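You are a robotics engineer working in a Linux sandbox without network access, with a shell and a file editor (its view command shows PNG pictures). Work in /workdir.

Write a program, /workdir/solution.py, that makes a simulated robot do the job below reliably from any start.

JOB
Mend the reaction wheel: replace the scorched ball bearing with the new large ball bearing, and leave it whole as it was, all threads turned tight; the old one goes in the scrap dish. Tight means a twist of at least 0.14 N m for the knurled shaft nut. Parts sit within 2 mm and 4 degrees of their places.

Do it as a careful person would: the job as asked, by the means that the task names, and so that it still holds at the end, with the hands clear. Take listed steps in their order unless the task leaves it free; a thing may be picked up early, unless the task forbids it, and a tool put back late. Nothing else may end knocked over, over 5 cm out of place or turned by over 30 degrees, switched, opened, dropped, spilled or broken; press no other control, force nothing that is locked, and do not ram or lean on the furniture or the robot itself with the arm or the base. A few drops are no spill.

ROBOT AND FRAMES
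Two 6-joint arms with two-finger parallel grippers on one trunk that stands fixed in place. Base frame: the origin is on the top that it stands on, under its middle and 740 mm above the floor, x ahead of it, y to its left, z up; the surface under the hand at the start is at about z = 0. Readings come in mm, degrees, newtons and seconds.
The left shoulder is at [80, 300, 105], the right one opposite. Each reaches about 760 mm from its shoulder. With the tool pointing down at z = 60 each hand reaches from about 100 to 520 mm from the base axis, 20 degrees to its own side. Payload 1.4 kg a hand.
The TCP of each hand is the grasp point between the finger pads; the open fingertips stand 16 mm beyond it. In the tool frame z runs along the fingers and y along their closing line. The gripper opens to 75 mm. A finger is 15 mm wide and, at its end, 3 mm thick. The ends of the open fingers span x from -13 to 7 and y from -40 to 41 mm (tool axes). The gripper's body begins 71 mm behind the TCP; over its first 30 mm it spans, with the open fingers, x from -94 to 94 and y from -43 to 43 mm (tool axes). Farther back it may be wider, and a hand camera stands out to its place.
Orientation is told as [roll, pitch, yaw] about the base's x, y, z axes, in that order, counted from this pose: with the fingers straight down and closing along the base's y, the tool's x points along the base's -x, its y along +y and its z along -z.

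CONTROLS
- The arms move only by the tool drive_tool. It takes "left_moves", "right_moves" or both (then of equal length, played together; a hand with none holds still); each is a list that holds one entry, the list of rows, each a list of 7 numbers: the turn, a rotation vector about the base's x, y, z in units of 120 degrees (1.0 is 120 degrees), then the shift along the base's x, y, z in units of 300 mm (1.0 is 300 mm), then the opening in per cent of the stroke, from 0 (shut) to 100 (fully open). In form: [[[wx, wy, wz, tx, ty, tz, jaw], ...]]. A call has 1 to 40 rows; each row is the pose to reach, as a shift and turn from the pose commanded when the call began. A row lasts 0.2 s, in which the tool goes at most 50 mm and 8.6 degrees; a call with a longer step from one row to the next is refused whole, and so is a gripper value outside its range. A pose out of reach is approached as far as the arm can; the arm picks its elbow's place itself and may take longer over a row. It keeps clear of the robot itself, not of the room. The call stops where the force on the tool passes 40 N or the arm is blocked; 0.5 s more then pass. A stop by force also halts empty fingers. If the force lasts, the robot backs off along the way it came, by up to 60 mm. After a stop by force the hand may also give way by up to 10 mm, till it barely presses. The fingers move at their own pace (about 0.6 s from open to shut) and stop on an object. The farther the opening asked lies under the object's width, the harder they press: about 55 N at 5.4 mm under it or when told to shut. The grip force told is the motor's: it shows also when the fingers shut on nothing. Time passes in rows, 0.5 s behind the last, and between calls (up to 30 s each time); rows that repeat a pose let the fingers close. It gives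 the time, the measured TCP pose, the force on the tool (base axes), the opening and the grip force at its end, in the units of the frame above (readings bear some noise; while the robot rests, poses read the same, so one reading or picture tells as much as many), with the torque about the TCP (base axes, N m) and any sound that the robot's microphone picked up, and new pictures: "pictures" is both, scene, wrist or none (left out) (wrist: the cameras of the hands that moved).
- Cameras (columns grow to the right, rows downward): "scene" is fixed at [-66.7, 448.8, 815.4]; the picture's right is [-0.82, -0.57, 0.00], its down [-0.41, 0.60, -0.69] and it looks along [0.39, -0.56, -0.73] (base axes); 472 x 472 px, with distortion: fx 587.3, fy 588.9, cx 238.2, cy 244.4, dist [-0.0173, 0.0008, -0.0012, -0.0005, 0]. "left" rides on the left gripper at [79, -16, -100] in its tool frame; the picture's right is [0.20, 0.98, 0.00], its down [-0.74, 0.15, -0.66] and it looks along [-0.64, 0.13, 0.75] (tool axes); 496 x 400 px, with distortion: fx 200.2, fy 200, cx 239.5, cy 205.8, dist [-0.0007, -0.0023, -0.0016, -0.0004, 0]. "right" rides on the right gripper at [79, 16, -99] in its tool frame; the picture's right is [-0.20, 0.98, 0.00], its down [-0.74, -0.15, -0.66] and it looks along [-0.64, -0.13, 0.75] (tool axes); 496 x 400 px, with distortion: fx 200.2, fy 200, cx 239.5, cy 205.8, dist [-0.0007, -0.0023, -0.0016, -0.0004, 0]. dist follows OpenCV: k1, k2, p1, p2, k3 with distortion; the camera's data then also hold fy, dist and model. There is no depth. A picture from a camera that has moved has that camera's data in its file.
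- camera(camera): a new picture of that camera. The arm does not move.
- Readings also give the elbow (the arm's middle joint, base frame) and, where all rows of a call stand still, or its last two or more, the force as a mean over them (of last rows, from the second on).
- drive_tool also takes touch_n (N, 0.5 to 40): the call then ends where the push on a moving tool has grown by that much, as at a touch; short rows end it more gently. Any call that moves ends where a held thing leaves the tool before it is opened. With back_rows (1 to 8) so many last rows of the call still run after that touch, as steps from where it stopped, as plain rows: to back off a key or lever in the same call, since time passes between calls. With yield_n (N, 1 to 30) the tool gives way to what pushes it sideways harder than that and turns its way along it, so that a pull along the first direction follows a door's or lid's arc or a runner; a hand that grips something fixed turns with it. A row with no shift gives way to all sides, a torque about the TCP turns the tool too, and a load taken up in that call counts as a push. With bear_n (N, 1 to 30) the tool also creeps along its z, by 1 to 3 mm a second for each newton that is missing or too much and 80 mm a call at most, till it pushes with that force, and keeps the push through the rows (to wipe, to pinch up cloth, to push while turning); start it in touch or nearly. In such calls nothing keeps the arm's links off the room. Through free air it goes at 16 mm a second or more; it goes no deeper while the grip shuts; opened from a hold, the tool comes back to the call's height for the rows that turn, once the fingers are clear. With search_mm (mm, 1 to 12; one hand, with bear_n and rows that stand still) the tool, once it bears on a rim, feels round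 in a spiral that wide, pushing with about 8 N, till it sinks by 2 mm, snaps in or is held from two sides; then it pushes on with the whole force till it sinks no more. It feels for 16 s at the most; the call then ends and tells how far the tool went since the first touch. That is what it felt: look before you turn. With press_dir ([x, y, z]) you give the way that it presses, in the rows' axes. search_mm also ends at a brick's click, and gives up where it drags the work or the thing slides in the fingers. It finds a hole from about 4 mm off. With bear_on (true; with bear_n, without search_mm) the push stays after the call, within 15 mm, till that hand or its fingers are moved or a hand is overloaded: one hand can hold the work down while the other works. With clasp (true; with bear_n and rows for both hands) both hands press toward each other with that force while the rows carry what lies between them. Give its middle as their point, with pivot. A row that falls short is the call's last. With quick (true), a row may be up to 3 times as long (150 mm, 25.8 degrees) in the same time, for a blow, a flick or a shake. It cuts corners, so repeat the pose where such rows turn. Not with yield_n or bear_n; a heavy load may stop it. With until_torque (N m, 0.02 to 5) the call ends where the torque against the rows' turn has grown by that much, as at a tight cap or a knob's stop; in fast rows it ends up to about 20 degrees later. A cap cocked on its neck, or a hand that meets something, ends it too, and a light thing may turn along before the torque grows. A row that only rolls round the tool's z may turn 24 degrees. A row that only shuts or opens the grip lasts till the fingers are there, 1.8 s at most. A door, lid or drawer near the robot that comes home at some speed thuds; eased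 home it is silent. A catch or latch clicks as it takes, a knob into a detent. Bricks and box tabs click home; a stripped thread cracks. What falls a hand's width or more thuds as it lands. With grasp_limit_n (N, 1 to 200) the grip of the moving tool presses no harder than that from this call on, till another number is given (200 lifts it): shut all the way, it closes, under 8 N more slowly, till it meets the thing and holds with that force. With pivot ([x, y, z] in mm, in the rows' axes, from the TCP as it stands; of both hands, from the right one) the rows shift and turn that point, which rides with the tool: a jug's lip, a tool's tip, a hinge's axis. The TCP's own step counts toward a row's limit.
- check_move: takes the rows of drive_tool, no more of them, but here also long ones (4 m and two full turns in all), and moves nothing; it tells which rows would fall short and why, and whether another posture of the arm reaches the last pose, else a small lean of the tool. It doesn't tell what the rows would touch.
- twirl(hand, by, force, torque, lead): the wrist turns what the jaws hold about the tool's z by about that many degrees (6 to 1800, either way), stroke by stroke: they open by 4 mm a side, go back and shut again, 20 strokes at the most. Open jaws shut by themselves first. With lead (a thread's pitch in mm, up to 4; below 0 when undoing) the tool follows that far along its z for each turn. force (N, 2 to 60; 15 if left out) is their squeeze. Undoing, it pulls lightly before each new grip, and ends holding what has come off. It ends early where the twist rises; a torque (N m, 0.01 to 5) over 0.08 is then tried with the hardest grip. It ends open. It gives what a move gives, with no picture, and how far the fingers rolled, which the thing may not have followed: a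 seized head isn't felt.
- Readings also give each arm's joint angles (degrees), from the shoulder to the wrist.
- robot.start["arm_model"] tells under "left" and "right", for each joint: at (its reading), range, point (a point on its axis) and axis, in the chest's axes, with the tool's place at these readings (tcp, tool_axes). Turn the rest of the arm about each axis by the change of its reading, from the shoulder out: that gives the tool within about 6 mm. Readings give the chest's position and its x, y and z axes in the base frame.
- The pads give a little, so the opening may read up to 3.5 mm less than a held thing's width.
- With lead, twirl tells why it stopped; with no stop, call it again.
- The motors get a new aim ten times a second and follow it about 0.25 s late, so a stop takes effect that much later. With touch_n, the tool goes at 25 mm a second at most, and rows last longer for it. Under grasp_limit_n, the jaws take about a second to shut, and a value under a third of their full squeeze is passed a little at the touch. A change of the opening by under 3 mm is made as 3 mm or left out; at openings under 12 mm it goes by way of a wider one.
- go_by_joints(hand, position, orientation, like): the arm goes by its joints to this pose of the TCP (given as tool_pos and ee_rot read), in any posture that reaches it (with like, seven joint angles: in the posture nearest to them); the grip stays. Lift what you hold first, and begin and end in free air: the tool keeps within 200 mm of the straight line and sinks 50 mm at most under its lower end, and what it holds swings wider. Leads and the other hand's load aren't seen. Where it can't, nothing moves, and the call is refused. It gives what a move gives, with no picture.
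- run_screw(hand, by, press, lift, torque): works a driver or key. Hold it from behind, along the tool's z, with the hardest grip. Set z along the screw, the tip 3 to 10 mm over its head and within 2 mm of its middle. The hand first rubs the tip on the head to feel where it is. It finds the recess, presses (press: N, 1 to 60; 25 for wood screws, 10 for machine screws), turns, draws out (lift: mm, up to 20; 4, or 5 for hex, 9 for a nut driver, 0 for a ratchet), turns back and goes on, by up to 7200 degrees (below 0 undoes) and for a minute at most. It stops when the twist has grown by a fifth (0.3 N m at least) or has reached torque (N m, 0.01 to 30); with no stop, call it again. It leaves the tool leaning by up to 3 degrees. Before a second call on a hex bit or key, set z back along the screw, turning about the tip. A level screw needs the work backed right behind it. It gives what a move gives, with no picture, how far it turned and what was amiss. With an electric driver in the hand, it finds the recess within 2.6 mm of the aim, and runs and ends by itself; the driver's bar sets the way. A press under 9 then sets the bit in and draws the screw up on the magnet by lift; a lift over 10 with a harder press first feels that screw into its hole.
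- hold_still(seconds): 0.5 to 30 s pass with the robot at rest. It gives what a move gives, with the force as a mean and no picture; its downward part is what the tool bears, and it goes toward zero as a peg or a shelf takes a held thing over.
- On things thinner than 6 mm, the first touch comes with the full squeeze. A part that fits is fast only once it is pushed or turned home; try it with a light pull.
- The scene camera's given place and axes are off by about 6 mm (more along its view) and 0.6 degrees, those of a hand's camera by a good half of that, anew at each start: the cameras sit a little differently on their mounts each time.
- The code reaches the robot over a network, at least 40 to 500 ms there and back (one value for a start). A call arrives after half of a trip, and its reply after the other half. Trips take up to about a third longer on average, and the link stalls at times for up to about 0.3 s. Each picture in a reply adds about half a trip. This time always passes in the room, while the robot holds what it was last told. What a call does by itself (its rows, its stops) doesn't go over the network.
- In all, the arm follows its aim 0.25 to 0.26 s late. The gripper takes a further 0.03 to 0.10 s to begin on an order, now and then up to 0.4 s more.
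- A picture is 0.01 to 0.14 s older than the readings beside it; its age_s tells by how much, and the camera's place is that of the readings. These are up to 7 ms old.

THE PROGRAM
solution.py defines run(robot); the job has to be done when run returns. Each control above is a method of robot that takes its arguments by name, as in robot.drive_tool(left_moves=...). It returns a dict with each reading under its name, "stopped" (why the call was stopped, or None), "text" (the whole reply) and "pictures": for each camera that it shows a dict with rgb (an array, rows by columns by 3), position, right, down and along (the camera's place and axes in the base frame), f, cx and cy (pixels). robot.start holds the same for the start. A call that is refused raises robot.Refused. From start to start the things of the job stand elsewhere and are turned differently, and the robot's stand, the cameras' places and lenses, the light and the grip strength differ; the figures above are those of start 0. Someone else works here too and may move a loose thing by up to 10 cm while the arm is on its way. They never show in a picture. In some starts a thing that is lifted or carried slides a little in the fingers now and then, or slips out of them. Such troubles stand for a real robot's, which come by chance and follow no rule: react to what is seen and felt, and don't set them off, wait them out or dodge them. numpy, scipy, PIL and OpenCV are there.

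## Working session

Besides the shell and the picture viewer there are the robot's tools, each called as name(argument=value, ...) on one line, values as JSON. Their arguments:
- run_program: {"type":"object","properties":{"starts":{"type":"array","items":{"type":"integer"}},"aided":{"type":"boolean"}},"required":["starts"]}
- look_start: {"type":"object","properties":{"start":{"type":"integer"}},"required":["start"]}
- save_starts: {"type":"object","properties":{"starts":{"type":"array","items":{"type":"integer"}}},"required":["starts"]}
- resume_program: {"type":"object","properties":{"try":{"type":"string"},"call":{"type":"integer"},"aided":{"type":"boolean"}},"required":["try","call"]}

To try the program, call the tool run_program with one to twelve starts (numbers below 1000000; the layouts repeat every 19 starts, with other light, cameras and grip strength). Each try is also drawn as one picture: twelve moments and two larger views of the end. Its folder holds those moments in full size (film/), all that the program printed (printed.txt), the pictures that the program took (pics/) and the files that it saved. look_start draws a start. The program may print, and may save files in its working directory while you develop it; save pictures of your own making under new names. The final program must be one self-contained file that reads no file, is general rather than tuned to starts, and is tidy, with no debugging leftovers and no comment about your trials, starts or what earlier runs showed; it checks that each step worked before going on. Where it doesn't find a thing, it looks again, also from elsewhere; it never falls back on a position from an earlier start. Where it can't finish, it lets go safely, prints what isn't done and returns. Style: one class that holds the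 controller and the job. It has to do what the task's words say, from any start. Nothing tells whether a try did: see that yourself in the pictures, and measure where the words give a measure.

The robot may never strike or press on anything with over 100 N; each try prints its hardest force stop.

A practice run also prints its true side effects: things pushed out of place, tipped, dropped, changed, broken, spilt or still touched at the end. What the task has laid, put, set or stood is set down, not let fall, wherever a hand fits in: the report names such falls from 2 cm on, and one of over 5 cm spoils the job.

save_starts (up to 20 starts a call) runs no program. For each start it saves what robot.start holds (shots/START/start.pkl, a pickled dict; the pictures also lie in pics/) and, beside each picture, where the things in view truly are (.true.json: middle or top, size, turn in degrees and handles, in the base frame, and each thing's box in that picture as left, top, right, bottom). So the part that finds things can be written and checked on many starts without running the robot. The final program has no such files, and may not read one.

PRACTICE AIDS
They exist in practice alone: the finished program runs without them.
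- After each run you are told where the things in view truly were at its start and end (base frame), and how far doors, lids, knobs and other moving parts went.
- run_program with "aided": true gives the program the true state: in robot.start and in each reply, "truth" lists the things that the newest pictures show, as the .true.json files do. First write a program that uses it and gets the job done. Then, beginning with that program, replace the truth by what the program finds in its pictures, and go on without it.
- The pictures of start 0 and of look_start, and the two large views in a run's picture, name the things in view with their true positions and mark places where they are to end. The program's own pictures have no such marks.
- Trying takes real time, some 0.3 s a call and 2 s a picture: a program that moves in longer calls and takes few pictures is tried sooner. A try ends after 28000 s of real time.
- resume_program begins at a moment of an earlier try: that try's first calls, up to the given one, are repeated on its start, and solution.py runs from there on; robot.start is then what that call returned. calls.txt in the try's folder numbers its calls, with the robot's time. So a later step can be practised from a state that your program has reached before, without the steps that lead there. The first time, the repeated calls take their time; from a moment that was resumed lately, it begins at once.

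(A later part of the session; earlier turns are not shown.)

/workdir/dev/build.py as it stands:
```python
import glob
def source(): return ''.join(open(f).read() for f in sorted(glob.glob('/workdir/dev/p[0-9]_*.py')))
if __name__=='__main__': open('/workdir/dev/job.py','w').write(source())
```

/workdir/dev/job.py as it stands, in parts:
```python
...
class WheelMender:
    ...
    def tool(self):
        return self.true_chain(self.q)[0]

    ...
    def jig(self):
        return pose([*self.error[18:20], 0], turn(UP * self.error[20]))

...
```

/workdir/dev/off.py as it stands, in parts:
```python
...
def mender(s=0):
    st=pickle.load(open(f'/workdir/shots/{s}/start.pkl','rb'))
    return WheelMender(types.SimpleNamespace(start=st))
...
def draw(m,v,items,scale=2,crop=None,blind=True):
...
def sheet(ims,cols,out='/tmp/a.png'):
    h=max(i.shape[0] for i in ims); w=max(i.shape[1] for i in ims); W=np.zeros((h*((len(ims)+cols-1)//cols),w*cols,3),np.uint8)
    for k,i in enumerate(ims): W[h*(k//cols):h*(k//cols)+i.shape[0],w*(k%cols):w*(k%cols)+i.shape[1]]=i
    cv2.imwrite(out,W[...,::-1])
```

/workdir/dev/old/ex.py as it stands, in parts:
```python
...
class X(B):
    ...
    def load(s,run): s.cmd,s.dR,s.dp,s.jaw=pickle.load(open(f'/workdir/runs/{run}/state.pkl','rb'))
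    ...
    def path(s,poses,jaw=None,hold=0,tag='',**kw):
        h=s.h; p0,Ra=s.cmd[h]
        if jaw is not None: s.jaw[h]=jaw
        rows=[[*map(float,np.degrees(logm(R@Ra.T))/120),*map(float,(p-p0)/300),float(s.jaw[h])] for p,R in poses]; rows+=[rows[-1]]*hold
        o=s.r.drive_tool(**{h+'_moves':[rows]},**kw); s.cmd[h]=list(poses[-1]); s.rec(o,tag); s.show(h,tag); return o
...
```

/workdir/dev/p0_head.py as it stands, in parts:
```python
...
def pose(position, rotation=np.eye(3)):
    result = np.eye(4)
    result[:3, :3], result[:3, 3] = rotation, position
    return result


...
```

```bash
cd /workdir; grep -v -e "reg True" -e TRUTH -e "^== tight" runs/015_start0/printed.txt | cut -c1-170 | awk '/YAW/{exit} {print}' | head -150
```

```text
== nut: checkpoint 136 t=322 bias [-0.03 0.41 -0.10 -0.23 0.12 0.05] lag [0.51 0.60 0.53 0.45 0.39 0.40] err [-0.0 0.4 0.0 2.5 1.0 0.5] jig [260.7 80.6 0.2] {'dish': '[54
 137 t328 go [-114.3 5.5 52.0] miss [0.9 1.3 1.5 -0.0 -0.0 0.2] F [1.0 -0.1 1.5] Tz -0.02 w 50.5 
     fit nut 5 0.50 at [-421.46 -127.34 1.18] tilt [0.0 0.0] moved [9.5 -5.5 1.2 -0.0 0.0] sd [3.10 1.74 1.21 0.30 0.30]
     fit nut 4 0.50 at [-380.28 -104.45 1.76] tilt [0.0 -0.0] moved [6.6 -13.5 1.8 0.0 0.0] sd [3.01 1.68 1.33 0.30 0.30]
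     fit nut 34 1.00 at [-116.08 9.37 2.51] tilt [0.0 -0.0] moved [0.0 -2.7 2.5 0.0 0.0] sd [0.15 0.25 0.43 0.28 0.28]
 138 t329 go [-115.5 10.2 42.5] miss [0.0 -0.1 1.9 -0.5 -0.2 -0.2] F [1.7 -1.3 0.8] Tz -0.03 w 50.5 
 139 t331 go [-115.5 10.2 22.0] miss [-0.4 -1.0 0.4 -0.3 0.1 -0.2] F [0.2 -0.6 1.2] Tz 0.03 w 50.5 
     fit nut 32 0.94 at [-116.03 9.38 2.60] tilt [0.1 -0.1] moved [-0.0 0.0 0.1 0.1 0.1] sd [0.15 0.27 0.35 0.27 0.27]
 140 jaw 0 -> 26.7 54.7 moved [-0.0 0.4 -1.0 0.0 0.0 -0.2]
 141 t333 go [-115.2 11.3 36.7] miss [0.1 -0.8 -0.9 0.0 0.2 0.3] F [0.9 0.4 -2.1] Tz -0.01 w 26.7 
     fit nut 17 0.94 at [-116.34 10.65 19.31] tilt [0.7 0.1] moved [-0.7 0.3 -0.0 -0.0 0.7] sd [0.44 0.72 0.86 0.74 0.83]
== nut start: checkpoint 141 t=333 bias [-0.16 0.11 -0.13 -0.19 0.00 -0.03] lag [0.44 0.56 0.58 0.36 0.32 0.46] err [-0.0 0.4 0.0 2.6 1.0 0.5] jig [260.2 80.8 0.3] {'dish
 142 t339 go [-1.4 1.6 105.2] miss [-0.9 -0.3 0.2 -0.0 0.2 0.0] F [-1.8 1.3 -1.5] Tz 0.00 w 26.7 
 143 t342 go [-1.0 -1.8 103.2] miss [-1.2 0.5 0.5 0.1 -0.0 0.2] F [1.4 0.3 0.0] Tz -0.03 w 26.7 
     fit nut 15 0.88 at [1.59 1.43 84.82] tilt [-0.2 0.6] moved [0.5 -0.3 0.1 -0.1 -0.2] sd [0.18 0.24 0.29 0.32 0.36]
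 144 t343 go [-1.4 -1.5 100.0] miss [-0.5 -1.2 -0.6 0.3 -0.2 -0.2] F [-0.3 0.8 0.5] Tz 0.00 w 26.7 
     fit nut 11 0.58 at [0.44 0.08 83.33] tilt [-0.2 0.3] moved [0.4 -0.4 0.3 0.1 -0.3] sd [0.21 0.25 0.29 0.33 0.37]
 145 t345 go [-1.4 -1.5 97.5] miss [-0.3 -0.2 1.4 -0.4 -0.2 -0.2] F [-1.2 2.3 -0.8] Tz -0.04 w 26.7 
     fit nut 13 0.76 at [-0.03 0.36 78.26] tilt [-0.0 -0.4] moved [0.0 0.1 -0.0 0.0 -0.2] sd [0.19 0.25 0.29 0.32 0.37]
 146 t346 go [-1.4 -1.5 95.0] miss [-1.1 -0.2 -0.5 0.2 -0.0 0.0] F [2.0 -2.9 0.0] Tz 0.01 w 26.7 
     fit nut 7 0.39 at [1.14 -0.24 76.85] tilt [-0.3 -0.1] moved [0.9 -0.1 -0.1 0.2 -0.4] sd [0.25 0.26 0.30 0.34 0.38]
 147 t348 go [-1.4 -1.5 89.0] miss [0.1 0.5 -2.3 0.2 0.0 -0.0] F [1.3 0.1 5.6] Tz -0.06 w 26.5 {'push': -4}
     fit nut 5 0.28 at [1.49 -1.21 73.60] tilt [-0.7 0.0] moved [0.7 -0.3 -0.2 0.3 -0.5] sd [0.25 0.26 0.31 0.36 0.38]
 148 t350 go [-1.4 -1.5 103.0] miss [-2.7 2.9 -2.2 0.6 0.6 -0.3] F [0.0 1.0 -2.5] Tz 0.00 w 26.5 
     fit nut 9 0.53 at [4.04 -3.84 84.99] tilt [-0.8 0.7] moved [0.6 -0.7 -0.1 -0.0 -0.2] sd [0.25 0.26 0.30 0.34 0.38]
 149 t351 go [-1.4 -1.5 100.0] miss [1.9 -0.3 -2.2 -0.1 -0.1 0.3] F [-0.2 0.6 -0.4] Tz 0.03 w 26.5 
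     fit nut 15 0.88 at [-2.56 0.30 85.07] tilt [0.0 0.0] moved [-0.3 -0.4 -0.1 -0.3 -0.1] sd [0.18 0.25 0.29 0.32 0.36]
 150 t353 go [-1.1 -1.2 97.6] miss [1.2 -0.9 0.0 0.0 -0.0 0.0] F [0.7 0.7 1.6] Tz -0.05 w 26.5 
     fit nut 11 0.65 at [-1.17 0.62 80.41] tilt [-0.0 0.2] moved [0.2 -0.3 0.2 -0.1 -0.1] sd [0.21 0.26 0.29 0.33 0.37]
 151 t354 go [-1.1 -1.2 95.1] miss [1.1 -1.0 -0.3 -0.3 -0.5 0.1] F [-1.7 0.7 2.6] Tz 0.00 w 26.5 
     fit nut 12 0.71 at [-1.36 1.33 77.29] tilt [0.4 -0.2] moved [0.0 0.1 -0.1 -0.1 -0.1] sd [0.20 0.26 0.29 0.33 0.37]
 152 t356 go [-1.1 -1.2 89.1] miss [1.4 -1.2 -5.6 -0.1 -0.1 0.3] F [1.8 0.8 13.5] Tz -0.01 w 26.5 {'push': -4}
     fit nut 7 0.37 at [-0.30 1.02 77.15] tilt [-0.3 -0.1] moved [1.1 -0.1 -0.2 0.1 -0.3] sd [0.24 0.26 0.30 0.33 0.38]
 153 t358 go [-1.1 -1.2 103.1] miss [0.7 0.5 1.1 -0.2 -0.3 0.1] F [-2.6 2.4 -1.8] Tz -0.01 w 26.5 
     fit nut 14 0.82 at [-0.63 -0.34 82.68] tilt [0.2 -0.1] moved [0.1 0.2 -0.1 -0.2 -0.1] sd [0.18 0.25 0.29 0.32 0.36]
 154 t359 go [-1.2 -1.4 100.2] miss [-0.0 0.6 0.6 0.2 0.1 -0.0] F [2.1 -2.1 1.5] Tz 0.00 w 26.5 
     fit nut 13 0.76 at [-0.02 -1.10 82.20] tilt [-0.1 0.4] moved [0.1 -0.3 0.2 -0.2 -0.1] sd [0.21 0.25 0.29 0.32 0.37]
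 155 t360 go [-1.2 -1.4 97.7] miss [0.4 -0.2 0.3 -0.1 -0.1 0.0] F [-0.7 -0.5 -0.3] Tz 0.04 w 26.5 
     fit nut 13 0.76 at [-0.52 0.63 78.47] tilt [-0.0 -0.1] moved [0.1 0.0 -0.1 -0.1 -0.1] sd [0.20 0.25 0.29 0.32 0.37]
 156 t362 go [-1.2 -1.4 95.2] miss [-0.4 -0.3 -0.8 0.0 0.1 -0.0] F [-0.6 -1.0 0.0] Tz -0.01 w 26.5 
     fit nut 6 0.33 at [1.79 -0.22 77.81] tilt [-0.3 0.1] moved [1.4 -0.2 -0.2 0.0 -0.2] sd [0.27 0.26 0.30 0.33 0.38]
 157 t364 go [-1.2 -1.4 89.2] miss [-0.8 0.4 -1.8 0.0 0.0 0.0] F [0.0 -0.1 8.3] Tz 0.02 w 26.2 {'push': -4}
     fit nut 6 0.33 at [2.01 -1.09 73.51] tilt [-0.4 0.0] moved [1.2 -0.3 -0.3 0.2 -0.3] sd [0.29 0.27 0.31 0.36 0.39]
 158 t365 go [-1.2 -1.4 103.2] miss [0.3 -0.8 6.0 -0.1 0.1 -0.2] F [-0.5 -1.1 -2.0] Tz 0.02 w 26.2 
     fit nut 12 0.71 at [0.30 0.01 76.73] tilt [-0.3 -0.1] moved [0.1 -0.1 -0.2 -0.0 -0.2] sd [0.20 0.26 0.29 0.33 0.37]
 159 t367 go [-1.2 -1.4 100.2] miss [-0.9 0.5 0.0 -0.1 0.2 -0.1] F [0.0 -0.6 -2.0] Tz 0.01 w 26.2 
     fit nut 15 0.83 at [-0.45 0.52 82.11] tilt [0.1 -0.1] moved [-0.4 0.3 -0.5 -0.1 0.2] sd [0.17 0.24 0.28 0.31 0.36]
 160 t368 go [-0.8 -1.8 98.2] miss [-0.1 1.1 0.6 0.4 0.0 0.1] F [1.1 -1.7 0.1] Tz -0.01 w 26.2 
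     fit nut 12 0.67 at [1.48 -0.64 79.01] tilt [-0.5 0.3] moved [0.9 -0.1 -0.2 0.0 -0.4] sd [0.21 0.25 0.29 0.32 0.37]
 161 t370 go [-0.8 -1.8 95.7] miss [0.1 -0.6 0.1 -0.0 0.1 -0.1] F [-0.5 1.1 0.1] Tz 0.00 w 26.2 
     fit nut 12 0.75 at [1.61 1.08 76.70] tilt [-0.5 -0.1] moved [0.9 -0.1 -0.3 0.0 -0.3] sd [0.23 0.26 0.29 0.33 0.38]
 162 t371 go [-0.8 -1.8 89.7] miss [-0.5 -0.3 -1.6 -0.1 0.2 0.0] F [2.2 0.6 6.8] Tz 0.04 w 26.2 {'push': -4}
     fit nut 10 0.56 at [1.24 -0.55 72.98] tilt [-0.5 0.0] moved [0.9 -0.1 -0.3 0.1 -0.4] sd [0.23 0.26 0.30 0.34 0.38]
== nut down: checkpoint 162 t=371 bias [0.05 -0.05 -0.13 0.11 0.12 0.03] lag [0.39 0.59 0.55 0.42 0.32 0.56] err [-0.0 0.2 0.2 2.5 1.1 0.6] jig [260.5 81.0 0.3] {'dish': 
 163 t376 go [1.8 0.9 89.9] miss [-0.5 -0.9 -2.7 -0.1 0.4 -0.6] F [-0.6 -0.5 4.0] Tz 0.05 w 26.2 {'push': -3}
 164 t377 go [1.8 0.9 89.9] miss [-0.6 -0.7 -2.6 -0.1 0.4 -0.6] F [-1.1 0.3 4.7] Tz 0.07 w 26.2 
 165 t381 go [-0.5 -0.9 90.2] miss [0.5 0.2 -0.1 -0.1 -0.0 -0.1] F [1.8 -1.2 0.2] Tz -0.06 w 44.3 {'jaw': 44}
     nut height 6.77 guess 6.24
 166 t383 go [-0.5 -0.9 90.8] miss [1.5 -0.8 -0.2 -0.2 -0.3 0.3] F [-0.4 0.5 -0.8] Tz 0.06 w 44.3 
     nut height 6.98 guess 6.24
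 167 t384 go [-0.5 -0.9 91.0] miss [-0.7 0.5 -0.8 0.3 0.3 0.1] F [-0.2 0.1 0.3] Tz -0.03 w 44.3 
     nut height 6.74 guess 6.24
 168 jaw 0 -> 26.7 54.8 moved [-0.5 0.8 -0.1 0.1 0.2 0.1]
 169 t390 go [0.4 0.2 91.0] miss [-0.2 -1.3 -0.8 -0.1 0.3 -0.9] F [-1.0 -1.1 3.6] Tz 0.01 w 26.7 {'push': np.int64(-3)}
 170 t391 go [0.4 0.2 91.0] miss [-0.5 -1.5 -0.7 -0.1 0.3 -0.8] F [-2.0 2.7 0.4] Tz 0.02 w 26.7 
 171 t395 go [-0.5 -0.9 90.0] miss [-0.1 0.4 -0.3 -0.2 -0.1 0.4] F [2.0 -0.6 1.4] Tz -0.08 w 43.7 {'jaw': 44}
     nut height 5.99 guess 5.97
 172 jaw 0 -> 26.7 54.9 moved [-0.1 0.2 -0.2 -0.1 -0.2 0.5]
 173 t401 go [0.4 0.3 89.3] miss [0.1 -1.6 -0.8 0.2 0.2 -1.0] F [-0.9 -0.6 2.2] Tz 0.05 w 26.7 {'push': np.int64(-3)}
 174 t402 go [0.4 0.3 89.3] miss [-0.1 -1.2 -0.7 0.2 0.2 -0.9] F [0.4 2.5 -1.3] Tz 0.01 w 26.7 
 175 t407 go [-0.5 -0.9 89.2] miss [-0.0 -0.6 -0.4 0.0 -0.0 -0.2] F [0.9 -0.1 0.6] Tz -0.04 w 43.7 {'jaw': 44}
     nut height 5.34 guess 5.22
 176 jaw 0 -> 26.2 54.4 moved [-0.1 -0.7 0.1 -0.1 -0.1 0.0]
 177 t412 go [2.0 0.8 88.8] miss [1.0 -0.7 -0.2 0.3 0.1 -0.6] F [-1.9 -0.7 1.9] Tz 0.07 w 26.2 {'push': np.int64(-3)}
 178 t414 go [2.0 0.8 88.8] miss [0.5 -1.1 -0.4 0.2 0.0 -0.6] F [-1.8 1.1 0.7] Tz 0.08 w 26.2 
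 179 t418 go [-0.5 -0.9 88.6] miss [0.0 -0.7 -1.0 -0.1 -0.0 -0.3] F [2.0 -0.4 0.3] Tz -0.02 w 44.3 {'jaw': 44}
     nut height 4.39 guess 4.58
 180 t419 go [-0.5 -0.9 88.4] miss [0.3 -0.5 1.6 0.1 -0.2 -0.1] F [0.0 -0.5 2.1] Tz 0.05 w 44.3 
     nut height 4.39 guess 4.58
 181 jaw 0 -> 26.7 55.5 moved [-0.1 -0.9 0.3 -0.1 -0.1 -0.2]
 182 t425 go [2.0 0.4 87.0] miss [1.1 -1.3 -1.0 0.2 0.1 -0.8] F [-0.3 -0.9 0.6] Tz 0.03 w 26.7 {'push': np.int64(0)}
 183 t430 go [-0.5 -0.9 87.6] miss [-0.5 -0.2 0.0 0.1 0.3 0.1] F [1.6 -0.6 -0.1] Tz -0.02 w 43.7 {'jaw': 44}
     nut height 3.65 guess 3.62
 184 t431 go [-0.5 -0.9 87.6] miss [0.7 -0.6 -0.4 -0.2 -0.1 0.1] F [-1.8 1.1 -1.2] Tz 0.00 w 43.7 
     nut height 3.64 guess 3.62
 185 jaw 0 -> 26.7 54.4 moved [0.6 -0.5 -0.0 -0.1 -0.1 0.1]
 186 t437 go [0.9 0.5 87.7] miss [-0.6 -1.2 -1.3 -0.1 0.4 -1.0] F [-1.0 -0.2 0.4] Tz 0.05 w 26.7 {'push': np.int64(0)}
 187 t441 go [-0.5 -0.9 86.9] miss [-0.5 0.7 0.2 -0.1 -0.1 -0.1] F [2.2 -1.2 1.4] Tz -0.02 w 43.7 {'jaw': 44}
     nut height 2.99 guess 2.87
 188 jaw 0 -> 26.2 55.0 moved [-0.4 0.1 -0.0 -0.2 -0.1 -0.0]
 189 t447 go [1.3 0.5 85.4] miss [0.2 -1.7 -1.1 -0.0 0.3 -1.0] F [0.8 -0.6 -0.4] Tz 0.05 w 26.2 {'push': np.int64(0)}
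 190 t451 go [-0.5 -0.9 86.2] miss [0.3 -0.3 -0.4 0.0 0.1 0.0] F [2.0 -1.0 -0.2] Tz -0.01 w 44.3 {'jaw': 44}
     nut height 2.17 guess 2.23
 191 jaw 0 -> 26.7 55.4 moved [0.2 -0.3 -0.0 -0.0 -0.0 -0.0]
 192 t457 go [1.2 0.6 85.6] miss [0.1 -1.3 -1.3 0.0 0.2 -1.1] F [-2.2 0.6 0.0] Tz 0.02 w 26.7 {'push': np.int64(0)}
 193 t461 go [-0.5 -0.9 85.4] miss [0.1 0.1 -0.5 -0.1 -0.1 0.3] F [0.6 0.1 0.5] Tz -0.02 w 43.5 {'jaw': 44}
     nut height 1.4 guess 1.41
 194 jaw 0 -> 26.7 54.6 moved [-0.0 -0.2 -0.1 -0.1 0.0 0.3]
 195 t467 go [1.1 0.5 85.0] miss [-0.1 -1.4 -0.7 0.0 0.2 -1.1] F [-1.8 0.3 0.2] Tz 0.04 w 26.7 {'push': np.int64(0)}
 196 t471 go [-0.5 -0.9 84.6] miss [0.2 0.1 0.4 0.1 0.0 -0.1] F [3.0 -1.5 1.4] Tz -0.02 w 43.7 {'jaw': 44}
     nut height 0.58 guess 0.63
 197 jaw 0 -> 26.5 55.5 moved [-0.0 -0.0 0.0 -0.0 -0.0 0.3]
== extra: checkpoint 197 t=473 bias [0.04 -0.04 -0.04 -0.24 0.07 0.23] lag [0.38 0.62 0.55 0.28 0.35 0.52] err [-0.1 0.2 0.2 2.5 1.1 0.6] jig [260.7 81.4 0.4] {'dish': '[
 198 t474 go [-1.0 -1.1 84.4] miss [0.2 0.1 0.5 0.0 0.1 -0.5] F [-2.1 0.6 -0.5] Tz 0.05 w 26.5 
```

```bash
cd /workdir; grep -e YAW -e '!!' -e "nut height" runs/015_start0/printed.txt | awk '/YAW/{f=1} f{print}' | cut -c1-100 | sed 's/   YAW cmd //; s/truth//' | paste - - | head -120
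```

```text
102.0 got 102.5 lag 0.46 Tz 0.050  -167.0 [65.0, 79.0]	94.0 got 94.9 lag 0.86 Tz 0.100  -174.0 [65.0, 79.0]
86.0 got 86.2 lag 0.24 Tz 0.090  177.0 [65.0, 79.0]	78.0 got 78.5 lag 0.54 Tz 0.080  169.0 [65.0, 79.0]
70.0 got 70.6 lag 0.63 Tz 0.070  161.0 [65.0, 79.0]	62.0 got 62.7 lag 0.72 Tz 0.030  153.0 [65.0, 79.0]
54.0 got 54.9 lag 0.91 Tz 0.080  145.0 [65.0, 79.0]	46.0 got 46.5 lag 0.50 Tz 0.110  136.0 [65.0, 79.0]
38.0 got 39.0 lag 0.99 Tz 0.080  129.0 [65.0, 79.0]	30.0 got 30.7 lag 0.69 Tz 0.040  121.0 [65.0, 79.0]
22.0 got 22.7 lag 0.69 Tz 0.080  112.0 [65.0, 79.0]	14.0 got 15.0 lag 0.98 Tz 0.070  105.0 [65.0, 79.0]
6.0 got 7.0 lag 0.98 Tz 0.030  96.0 [65.0, 79.0]	-2.0 got -1.1 lag 0.88 Tz 0.090  88.0 [65.0, 79.0]
-10.0 got -9.0 lag 0.99 Tz 0.070  80.0 [65.0, 79.0]	-18.0 got -17.3 lag 0.69 Tz 0.090  72.0 [65.0, 79.0]
-26.0 got -25.5 lag 0.50 Tz 0.070  64.0 [65.0, 79.0]	-34.0 got -33.1 lag 0.90 Tz 0.090  56.0 [65.0, 79.0]
-42.0 got -41.1 lag 0.91 Tz 0.100  48.0 [65.0, 79.0]	-50.0 got -49.3 lag 0.72 Tz 0.070  40.0 [65.0, 79.0]
-58.0 got -56.7 lag 1.32 Tz 0.160  32.0 [65.0, 79.0]	-66.0 got -64.3 lag 1.73 Tz 0.240  25.0 [65.0, 79.0]
-69.0 got -67.4 lag 1.63 Tz 0.260  22.0 [65.0, 79.0]	-72.0 got -70.3 lag 1.72 Tz 0.260  19.0 [65.0, 79.0]
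-75.0 got -72.5 lag 2.53 Tz 0.280  17.0 [65.0, 79.0]	-78.0 got -75.7 lag 2.34 Tz 0.260  14.0 [65.0, 79.0]
-81.0 got -77.2 lag 3.84 Tz 0.580  13.0 [65.0, 79.0]	-84.0 got -79.2 lag 4.75 Tz 0.780  13.0 [65.0, 79.0]
-87.0 got -82.4 lag 4.55 Tz 0.730  13.0 [65.0, 79.0]	-90.0 got -85.8 lag 4.16 Tz 0.650  13.0 [65.0, 79.0]
-93.0 got -89.4 lag 3.56 Tz 0.490  13.0 [65.0, 79.0]	-96.0 got -92.7 lag 3.25 Tz 0.420  13.0 [65.0, 79.0]
-99.0 got -96.5 lag 2.55 Tz 0.360  13.0 [65.0, 79.0]	-102.0 got -100.4 lag 1.55 Tz 0.230  13.0 [65.0, 79.0]
-105.0 got -102.6 lag 2.45 Tz 0.340  13.0 [65.0, 79.0]	-108.0 got -104.9 lag 3.06 Tz 0.490  13.0 [65.0, 79.0]
-111.0 got -106.8 lag 4.16 Tz 0.630  13.0 [65.0, 79.0]	     nut height -0.11 guess 0.30
     nut height -0.06 guess 0.30	107.0 got 108.4 lag 1.37 Tz 0.230  13.0 [65.0, 79.0]
99.0 got 103.0 lag 4.05 Tz 0.740  13.0 [65.0, 79.0]	96.0 got 100.5 lag 4.54 Tz 0.870  13.0 [65.0, 79.0]
93.0 got 97.4 lag 4.35 Tz 0.730  13.0 [65.0, 79.0]	90.0 got 93.7 lag 3.73 Tz 0.610  13.0 [65.0, 79.0]
87.0 got 90.3 lag 3.34 Tz 0.520  13.0 [65.0, 79.0]	84.0 got 86.7 lag 2.74 Tz 0.450  13.0 [65.0, 79.0]
81.0 got 83.1 lag 2.13 Tz 0.340  13.0 [65.0, 79.0]	78.0 got 79.9 lag 1.93 Tz 0.170  13.0 [65.0, 79.0]
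75.0 got 77.6 lag 2.62 Tz 0.340  13.0 [65.0, 79.0]	72.0 got 75.3 lag 3.33 Tz 0.450  13.0 [65.0, 79.0]
69.0 got 73.6 lag 4.62 Tz 0.680  13.0 [65.0, 79.0]	66.0 got 71.3 lag 5.32 Tz 0.770  13.0 [65.0, 79.0]
63.0 got 68.2 lag 5.22 Tz 0.740  13.0 [65.0, 79.0]	60.0 got 64.6 lag 4.62 Tz 0.660  13.0 [65.0, 79.0]
57.0 got 60.9 lag 3.92 Tz 0.530  13.0 [65.0, 79.0]	54.0 got 57.4 lag 3.41 Tz 0.420  13.0 [65.0, 79.0]
51.0 got 53.5 lag 2.51 Tz 0.340  13.0 [65.0, 79.0]	48.0 got 49.8 lag 1.80 Tz 0.230  13.0 [65.0, 79.0]
45.0 got 47.6 lag 2.60 Tz 0.350  13.0 [65.0, 79.0]	42.0 got 45.4 lag 3.39 Tz 0.480  13.0 [65.0, 79.0]
39.0 got 43.5 lag 4.49 Tz 0.670  13.0 [65.0, 79.0]	36.0 got 41.4 lag 5.39 Tz 0.820  13.0 [65.0, 79.0]
33.0 got 37.9 lag 4.90 Tz 0.740  13.0 [65.0, 79.0]	30.0 got 34.6 lag 4.59 Tz 0.630  13.0 [65.0, 79.0]
27.0 got 31.1 lag 4.09 Tz 0.550  13.0 [65.0, 79.0]	24.0 got 27.4 lag 3.38 Tz 0.410  13.0 [65.0, 79.0]
21.0 got 23.6 lag 2.58 Tz 0.300  13.0 [65.0, 79.0]	18.0 got 20.0 lag 1.98 Tz 0.210  13.0 [65.0, 79.0]
15.0 got 17.8 lag 2.78 Tz 0.350  13.0 [65.0, 79.0]	12.0 got 15.3 lag 3.28 Tz 0.520  13.0 [65.0, 79.0]
9.0 got 13.7 lag 4.68 Tz 0.650  13.0 [65.0, 79.0]	6.0 got 11.6 lag 5.58 Tz 0.770  13.0 [65.0, 79.0]
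3.0 got 8.2 lag 5.18 Tz 0.770  13.0 [65.0, 79.0]	0.0 got 4.7 lag 4.68 Tz 0.630  13.0 [65.0, 79.0]
-3.0 got 0.8 lag 3.78 Tz 0.560  13.0 [65.0, 79.0]	-6.0 got -3.0 lag 2.98 Tz 0.470  13.0 [65.0, 79.0]
-9.0 got -6.5 lag 2.49 Tz 0.360  13.0 [65.0, 79.0]	-12.0 got -10.0 lag 1.99 Tz 0.200  13.0 [65.0, 79.0]
-15.0 got -12.5 lag 2.49 Tz 0.350  13.0 [65.0, 79.0]	-18.0 got -14.5 lag 3.50 Tz 0.430  13.0 [65.0, 79.0]
-21.0 got -16.5 lag 4.50 Tz 0.660  13.0 [65.0, 79.0]	-24.0 got -18.7 lag 5.30 Tz 0.750  13.0 [65.0, 79.0]
-27.0 got -22.0 lag 5.00 Tz 0.780  13.0 [65.0, 79.0]	-30.0 got -25.6 lag 4.41 Tz 0.630  13.0 [65.0, 79.0]
-33.0 got -28.9 lag 4.11 Tz 0.510  13.0 [65.0, 79.0]	-36.0 got -32.8 lag 3.22 Tz 0.440  13.0 [65.0, 79.0]
-39.0 got -36.6 lag 2.42 Tz 0.360  13.0 [65.0, 79.0]	-42.0 got -40.2 lag 1.82 Tz 0.210  13.0 [65.0, 79.0]
-45.0 got -42.5 lag 2.53 Tz 0.290  13.0 [65.0, 79.0]	-48.0 got -44.8 lag 3.24 Tz 0.480  13.0 [65.0, 79.0]
-51.0 got -46.4 lag 4.65 Tz 0.680  13.0 [65.0, 79.0]	-54.0 got -48.7 lag 5.26 Tz 0.760  13.0 [65.0, 79.0]
-57.0 got -52.0 lag 4.96 Tz 0.730  13.0 [65.0, 79.0]	-60.0 got -55.6 lag 4.35 Tz 0.650  13.0 [65.0, 79.0]
-63.0 got -59.3 lag 3.65 Tz 0.520  13.0 [65.0, 79.0]	-66.0 got -62.6 lag 3.45 Tz 0.460  13.0 [65.0, 79.0]
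-69.0 got -66.2 lag 2.76 Tz 0.400  13.0 [65.0, 79.0]	-72.0 got -70.2 lag 1.76 Tz 0.210  13.0 [65.0, 79.0]
-75.0 got -72.5 lag 2.46 Tz 0.340  13.0 [65.0, 79.0]	-78.0 got -75.0 lag 2.97 Tz 0.490  13.0 [65.0, 79.0]
-81.0 got -76.7 lag 4.28 Tz 0.760  13.0 [65.0, 79.0]	-84.0 got -79.3 lag 4.70 Tz 0.800  13.0 [65.0, 79.0]
-87.0 got -82.1 lag 4.87 Tz 0.690  13.0 [65.0, 79.0]	-90.0 got -85.9 lag 4.07 Tz 0.590  13.0 [65.0, 79.0]
-93.0 got -89.6 lag 3.36 Tz 0.520  13.0 [65.0, 79.0]	-96.0 got -92.9 lag 3.06 Tz 0.460  13.0 [65.0, 79.0]
-99.0 got -96.3 lag 2.65 Tz 0.340  13.0 [65.0, 79.0]	-102.0 got -100.1 lag 1.94 Tz 0.230  13.0 [65.0, 79.0]
-105.0 got -102.8 lag 2.21 Tz 0.370  13.0 [65.0, 79.0]	-108.0 got -104.9 lag 3.05 Tz 0.530  13.0 [65.0, 79.0]
-111.0 got -106.9 lag 4.06 Tz 0.660  13.0 [65.0, 79.0]	     nut height -0.01 guess 0.30
107.0 got 108.4 lag 1.40 Tz 0.330  13.0 [65.0, 79.0]	99.0 got 102.8 lag 3.79 Tz 0.670  13.0 [65.0, 79.0]
96.0 got 100.6 lag 4.62 Tz 0.790  13.0 [65.0, 79.0]	93.0 got 97.1 lag 4.13 Tz 0.690  13.0 [65.0, 79.0]
90.0 got 93.9 lag 3.92 Tz 0.560  13.0 [65.0, 79.0]	87.0 got 90.3 lag 3.26 Tz 0.490  13.0 [65.0, 79.0]
84.0 got 86.7 lag 2.65 Tz 0.420  13.0 [65.0, 79.0]	81.0 got 83.7 lag 2.68 Tz 0.290  13.0 [65.0, 79.0]
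78.0 got 80.0 lag 1.97 Tz 0.220  13.0 [65.0, 79.0]	75.0 got 77.3 lag 2.26 Tz 0.360  13.0 [65.0, 79.0]
72.0 got 75.2 lag 3.16 Tz 0.480  13.0 [65.0, 79.0]	69.0 got 73.3 lag 4.26 Tz 0.670  13.0 [65.0, 79.0]
66.0 got 71.4 lag 5.36 Tz 0.830  12.0 [65.0, 79.0]	63.0 got 67.9 lag 4.86 Tz 0.750  13.0 [65.0, 79.0]
60.0 got 64.4 lag 4.36 Tz 0.620  13.0 [65.0, 79.0]	57.0 got 60.7 lag 3.65 Tz 0.550  13.0 [65.0, 79.0]
54.0 got 57.3 lag 3.25 Tz 0.420  13.0 [65.0, 79.0]	51.0 got 53.6 lag 2.64 Tz 0.340  13.0 [65.0, 79.0]
48.0 got 49.8 lag 1.84 Tz 0.260  13.0 [65.0, 79.0]	45.0 got 47.5 lag 2.54 Tz 0.320  13.0 [65.0, 79.0]
42.0 got 45.3 lag 3.33 Tz 0.520  13.0 [65.0, 79.0]	39.0 got 43.6 lag 4.63 Tz 0.670  13.0 [65.0, 79.0]
36.0 got 41.5 lag 5.53 Tz 0.780  13.0 [65.0, 79.0]	33.0 got 38.1 lag 5.13 Tz 0.790  13.0 [65.0, 79.0]
30.0 got 34.4 lag 4.43 Tz 0.700  13.0 [65.0, 79.0]	27.0 got 30.9 lag 3.93 Tz 0.490  13.0 [65.0, 79.0]
24.0 got 27.4 lag 3.43 Tz 0.460  13.0 [65.0, 79.0]	21.0 got 23.8 lag 2.82 Tz 0.370  13.0 [65.0, 79.0]
18.0 got 19.7 lag 1.72 Tz 0.250  13.0 [65.0, 79.0]	15.0 got 17.6 lag 2.62 Tz 0.350  13.0 [65.0, 79.0]
12.0 got 15.3 lag 3.32 Tz 0.500  13.0 [65.0, 79.0]	9.0 got 13.6 lag 4.62 Tz 0.710  13.0 [65.0, 79.0]
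6.0 got 11.5 lag 5.52 Tz 0.790  13.0 [65.0, 79.0]	3.0 got 8.0 lag 5.02 Tz 0.730  13.0 [65.0, 79.0]
0.0 got 4.6 lag 4.62 Tz 0.640  13.0 [65.0, 79.0]	-3.0 got 1.0 lag 4.03 Tz 0.540  13.0 [65.0, 79.0]
-6.0 got -2.8 lag 3.23 Tz 0.450  13.0 [65.0, 79.0]	-9.0 got -6.6 lag 2.43 Tz 0.320  13.0 [65.0, 79.0]
-12.0 got -10.1 lag 1.94 Tz 0.200  13.0 [65.0, 79.0]	-15.0 got -12.4 lag 2.64 Tz 0.300  13.0 [65.0, 79.0]
-18.0 got -14.6 lag 3.44 Tz 0.540  13.0 [65.0, 79.0]	-21.0 got -16.4 lag 4.64 Tz 0.620  13.0 [65.0, 79.0]
-24.0 got -18.6 lag 5.45 Tz 0.760  13.0 [65.0, 79.0]	-27.0 got -22.1 lag 4.85 Tz 0.740  13.0 [65.0, 79.0]
-30.0 got -25.7 lag 4.26 Tz 0.660  13.0 [65.0, 79.0]	-33.0 got -29.1 lag 3.86 Tz 0.550  13.0 [65.0, 79.0]
-36.0 got -32.6 lag 3.37 Tz 0.460  13.0 [65.0, 79.0]	-39.0 got -36.4 lag 2.57 Tz 0.370  13.0 [65.0, 79.0]
-42.0 got -40.2 lag 1.78 Tz 0.280  13.0 [65.0, 79.0]	-45.0 got -42.6 lag 2.38 Tz 0.310  13.0 [65.0, 79.0]
-48.0 got -44.8 lag 3.18 Tz 0.480  13.0 [65.0, 79.0]	-51.0 got -46.6 lag 4.40 Tz 0.630  13.0 [65.0, 79.0]
-54.0 got -48.8 lag 5.20 Tz 0.850  13.0 [65.0, 79.0]	-57.0 got -51.9 lag 5.11 Tz 0.750  13.0 [65.0, 79.0]
-60.0 got -55.5 lag 4.51 Tz 0.670  13.0 [65.0, 79.0]	-63.0 got -58.9 lag 4.11 Tz 0.540  13.0 [65.0, 79.0]
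-66.0 got -62.9 lag 3.10 Tz 0.410  13.0 [65.0, 79.0]	-69.0 got -66.8 lag 2.21 Tz 0.370  13.0 [65.0, 79.0]
-72.0 got -69.9 lag 2.10 Tz 0.230  13.0 [65.0, 79.0]	-75.0 got -72.6 lag 2.41 Tz 0.390  13.0 [65.0, 79.0]
-78.0 got -75.0 lag 3.03 Tz 0.450  13.0 [65.0, 79.0]	-81.0 got -76.5 lag 4.53 Tz 0.710  13.0 [65.0, 79.0]
-84.0 got -79.1 lag 4.94 Tz 0.780  13.0 [65.0, 79.0]	-87.0 got -82.4 lag 4.64 Tz 0.740  13.0 [65.0, 79.0]
-90.0 got -86.0 lag 4.03 Tz 0.630  13.0 [65.0, 79.0]	-93.0 got -89.5 lag 3.52 Tz 0.500  13.0 [65.0, 79.0]
-96.0 got -93.2 lag 2.81 Tz 0.420  13.0 [65.0, 79.0]	-99.0 got -96.9 lag 2.09 Tz 0.380  13.0 [65.0, 79.0]
-102.0 got -100.2 lag 1.79 Tz 0.220  13.0 [65.0, 79.0]	-105.0 got -102.9 lag 2.10 Tz 0.420  13.0 [65.0, 79.0]
-108.0 got -104.9 lag 3.08 Tz 0.630  13.0 [65.0, 79.0]	-111.0 got -107.1 lag 3.90 Tz 0.680  13.0 [65.0, 79.0]
     nut height 0.01 guess 0.30	
```

```bash
cd /workdir
cat > /tmp/t1.py <<'E'
import sys; sys.path.insert(0,'/workdir/dev')
from off import *
m=mender(0); c=pickle.load(open('runs/015_start0/ck_197.pkl','rb')); m.__dict__.update(c)
V=pickle.load(open('runs/015_start0/views.pkl','rb'))
ims=[]
for v in V:
    if v.n in (137,139,141,143,146,147,152,165,196):
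        v.image=v.image.astype(np.float32)*2.0
        T=v.tool@v.held.pose if v.held else (v.jig@pose([0,0,65+(7 if v.n==165 else .6)]) if v.n>160 else v.jig@pose([-116,9.4,2.5]))
        ims.append(draw(m,v,[(T,'nut')] if v.n in(137,141,146) else [],scale=4,crop=(T[:3,3]+[0,0,3],170),blind=False))
sheet(ims,3)
E
python3 /tmp/t1.py
```

```text
(no output)
```

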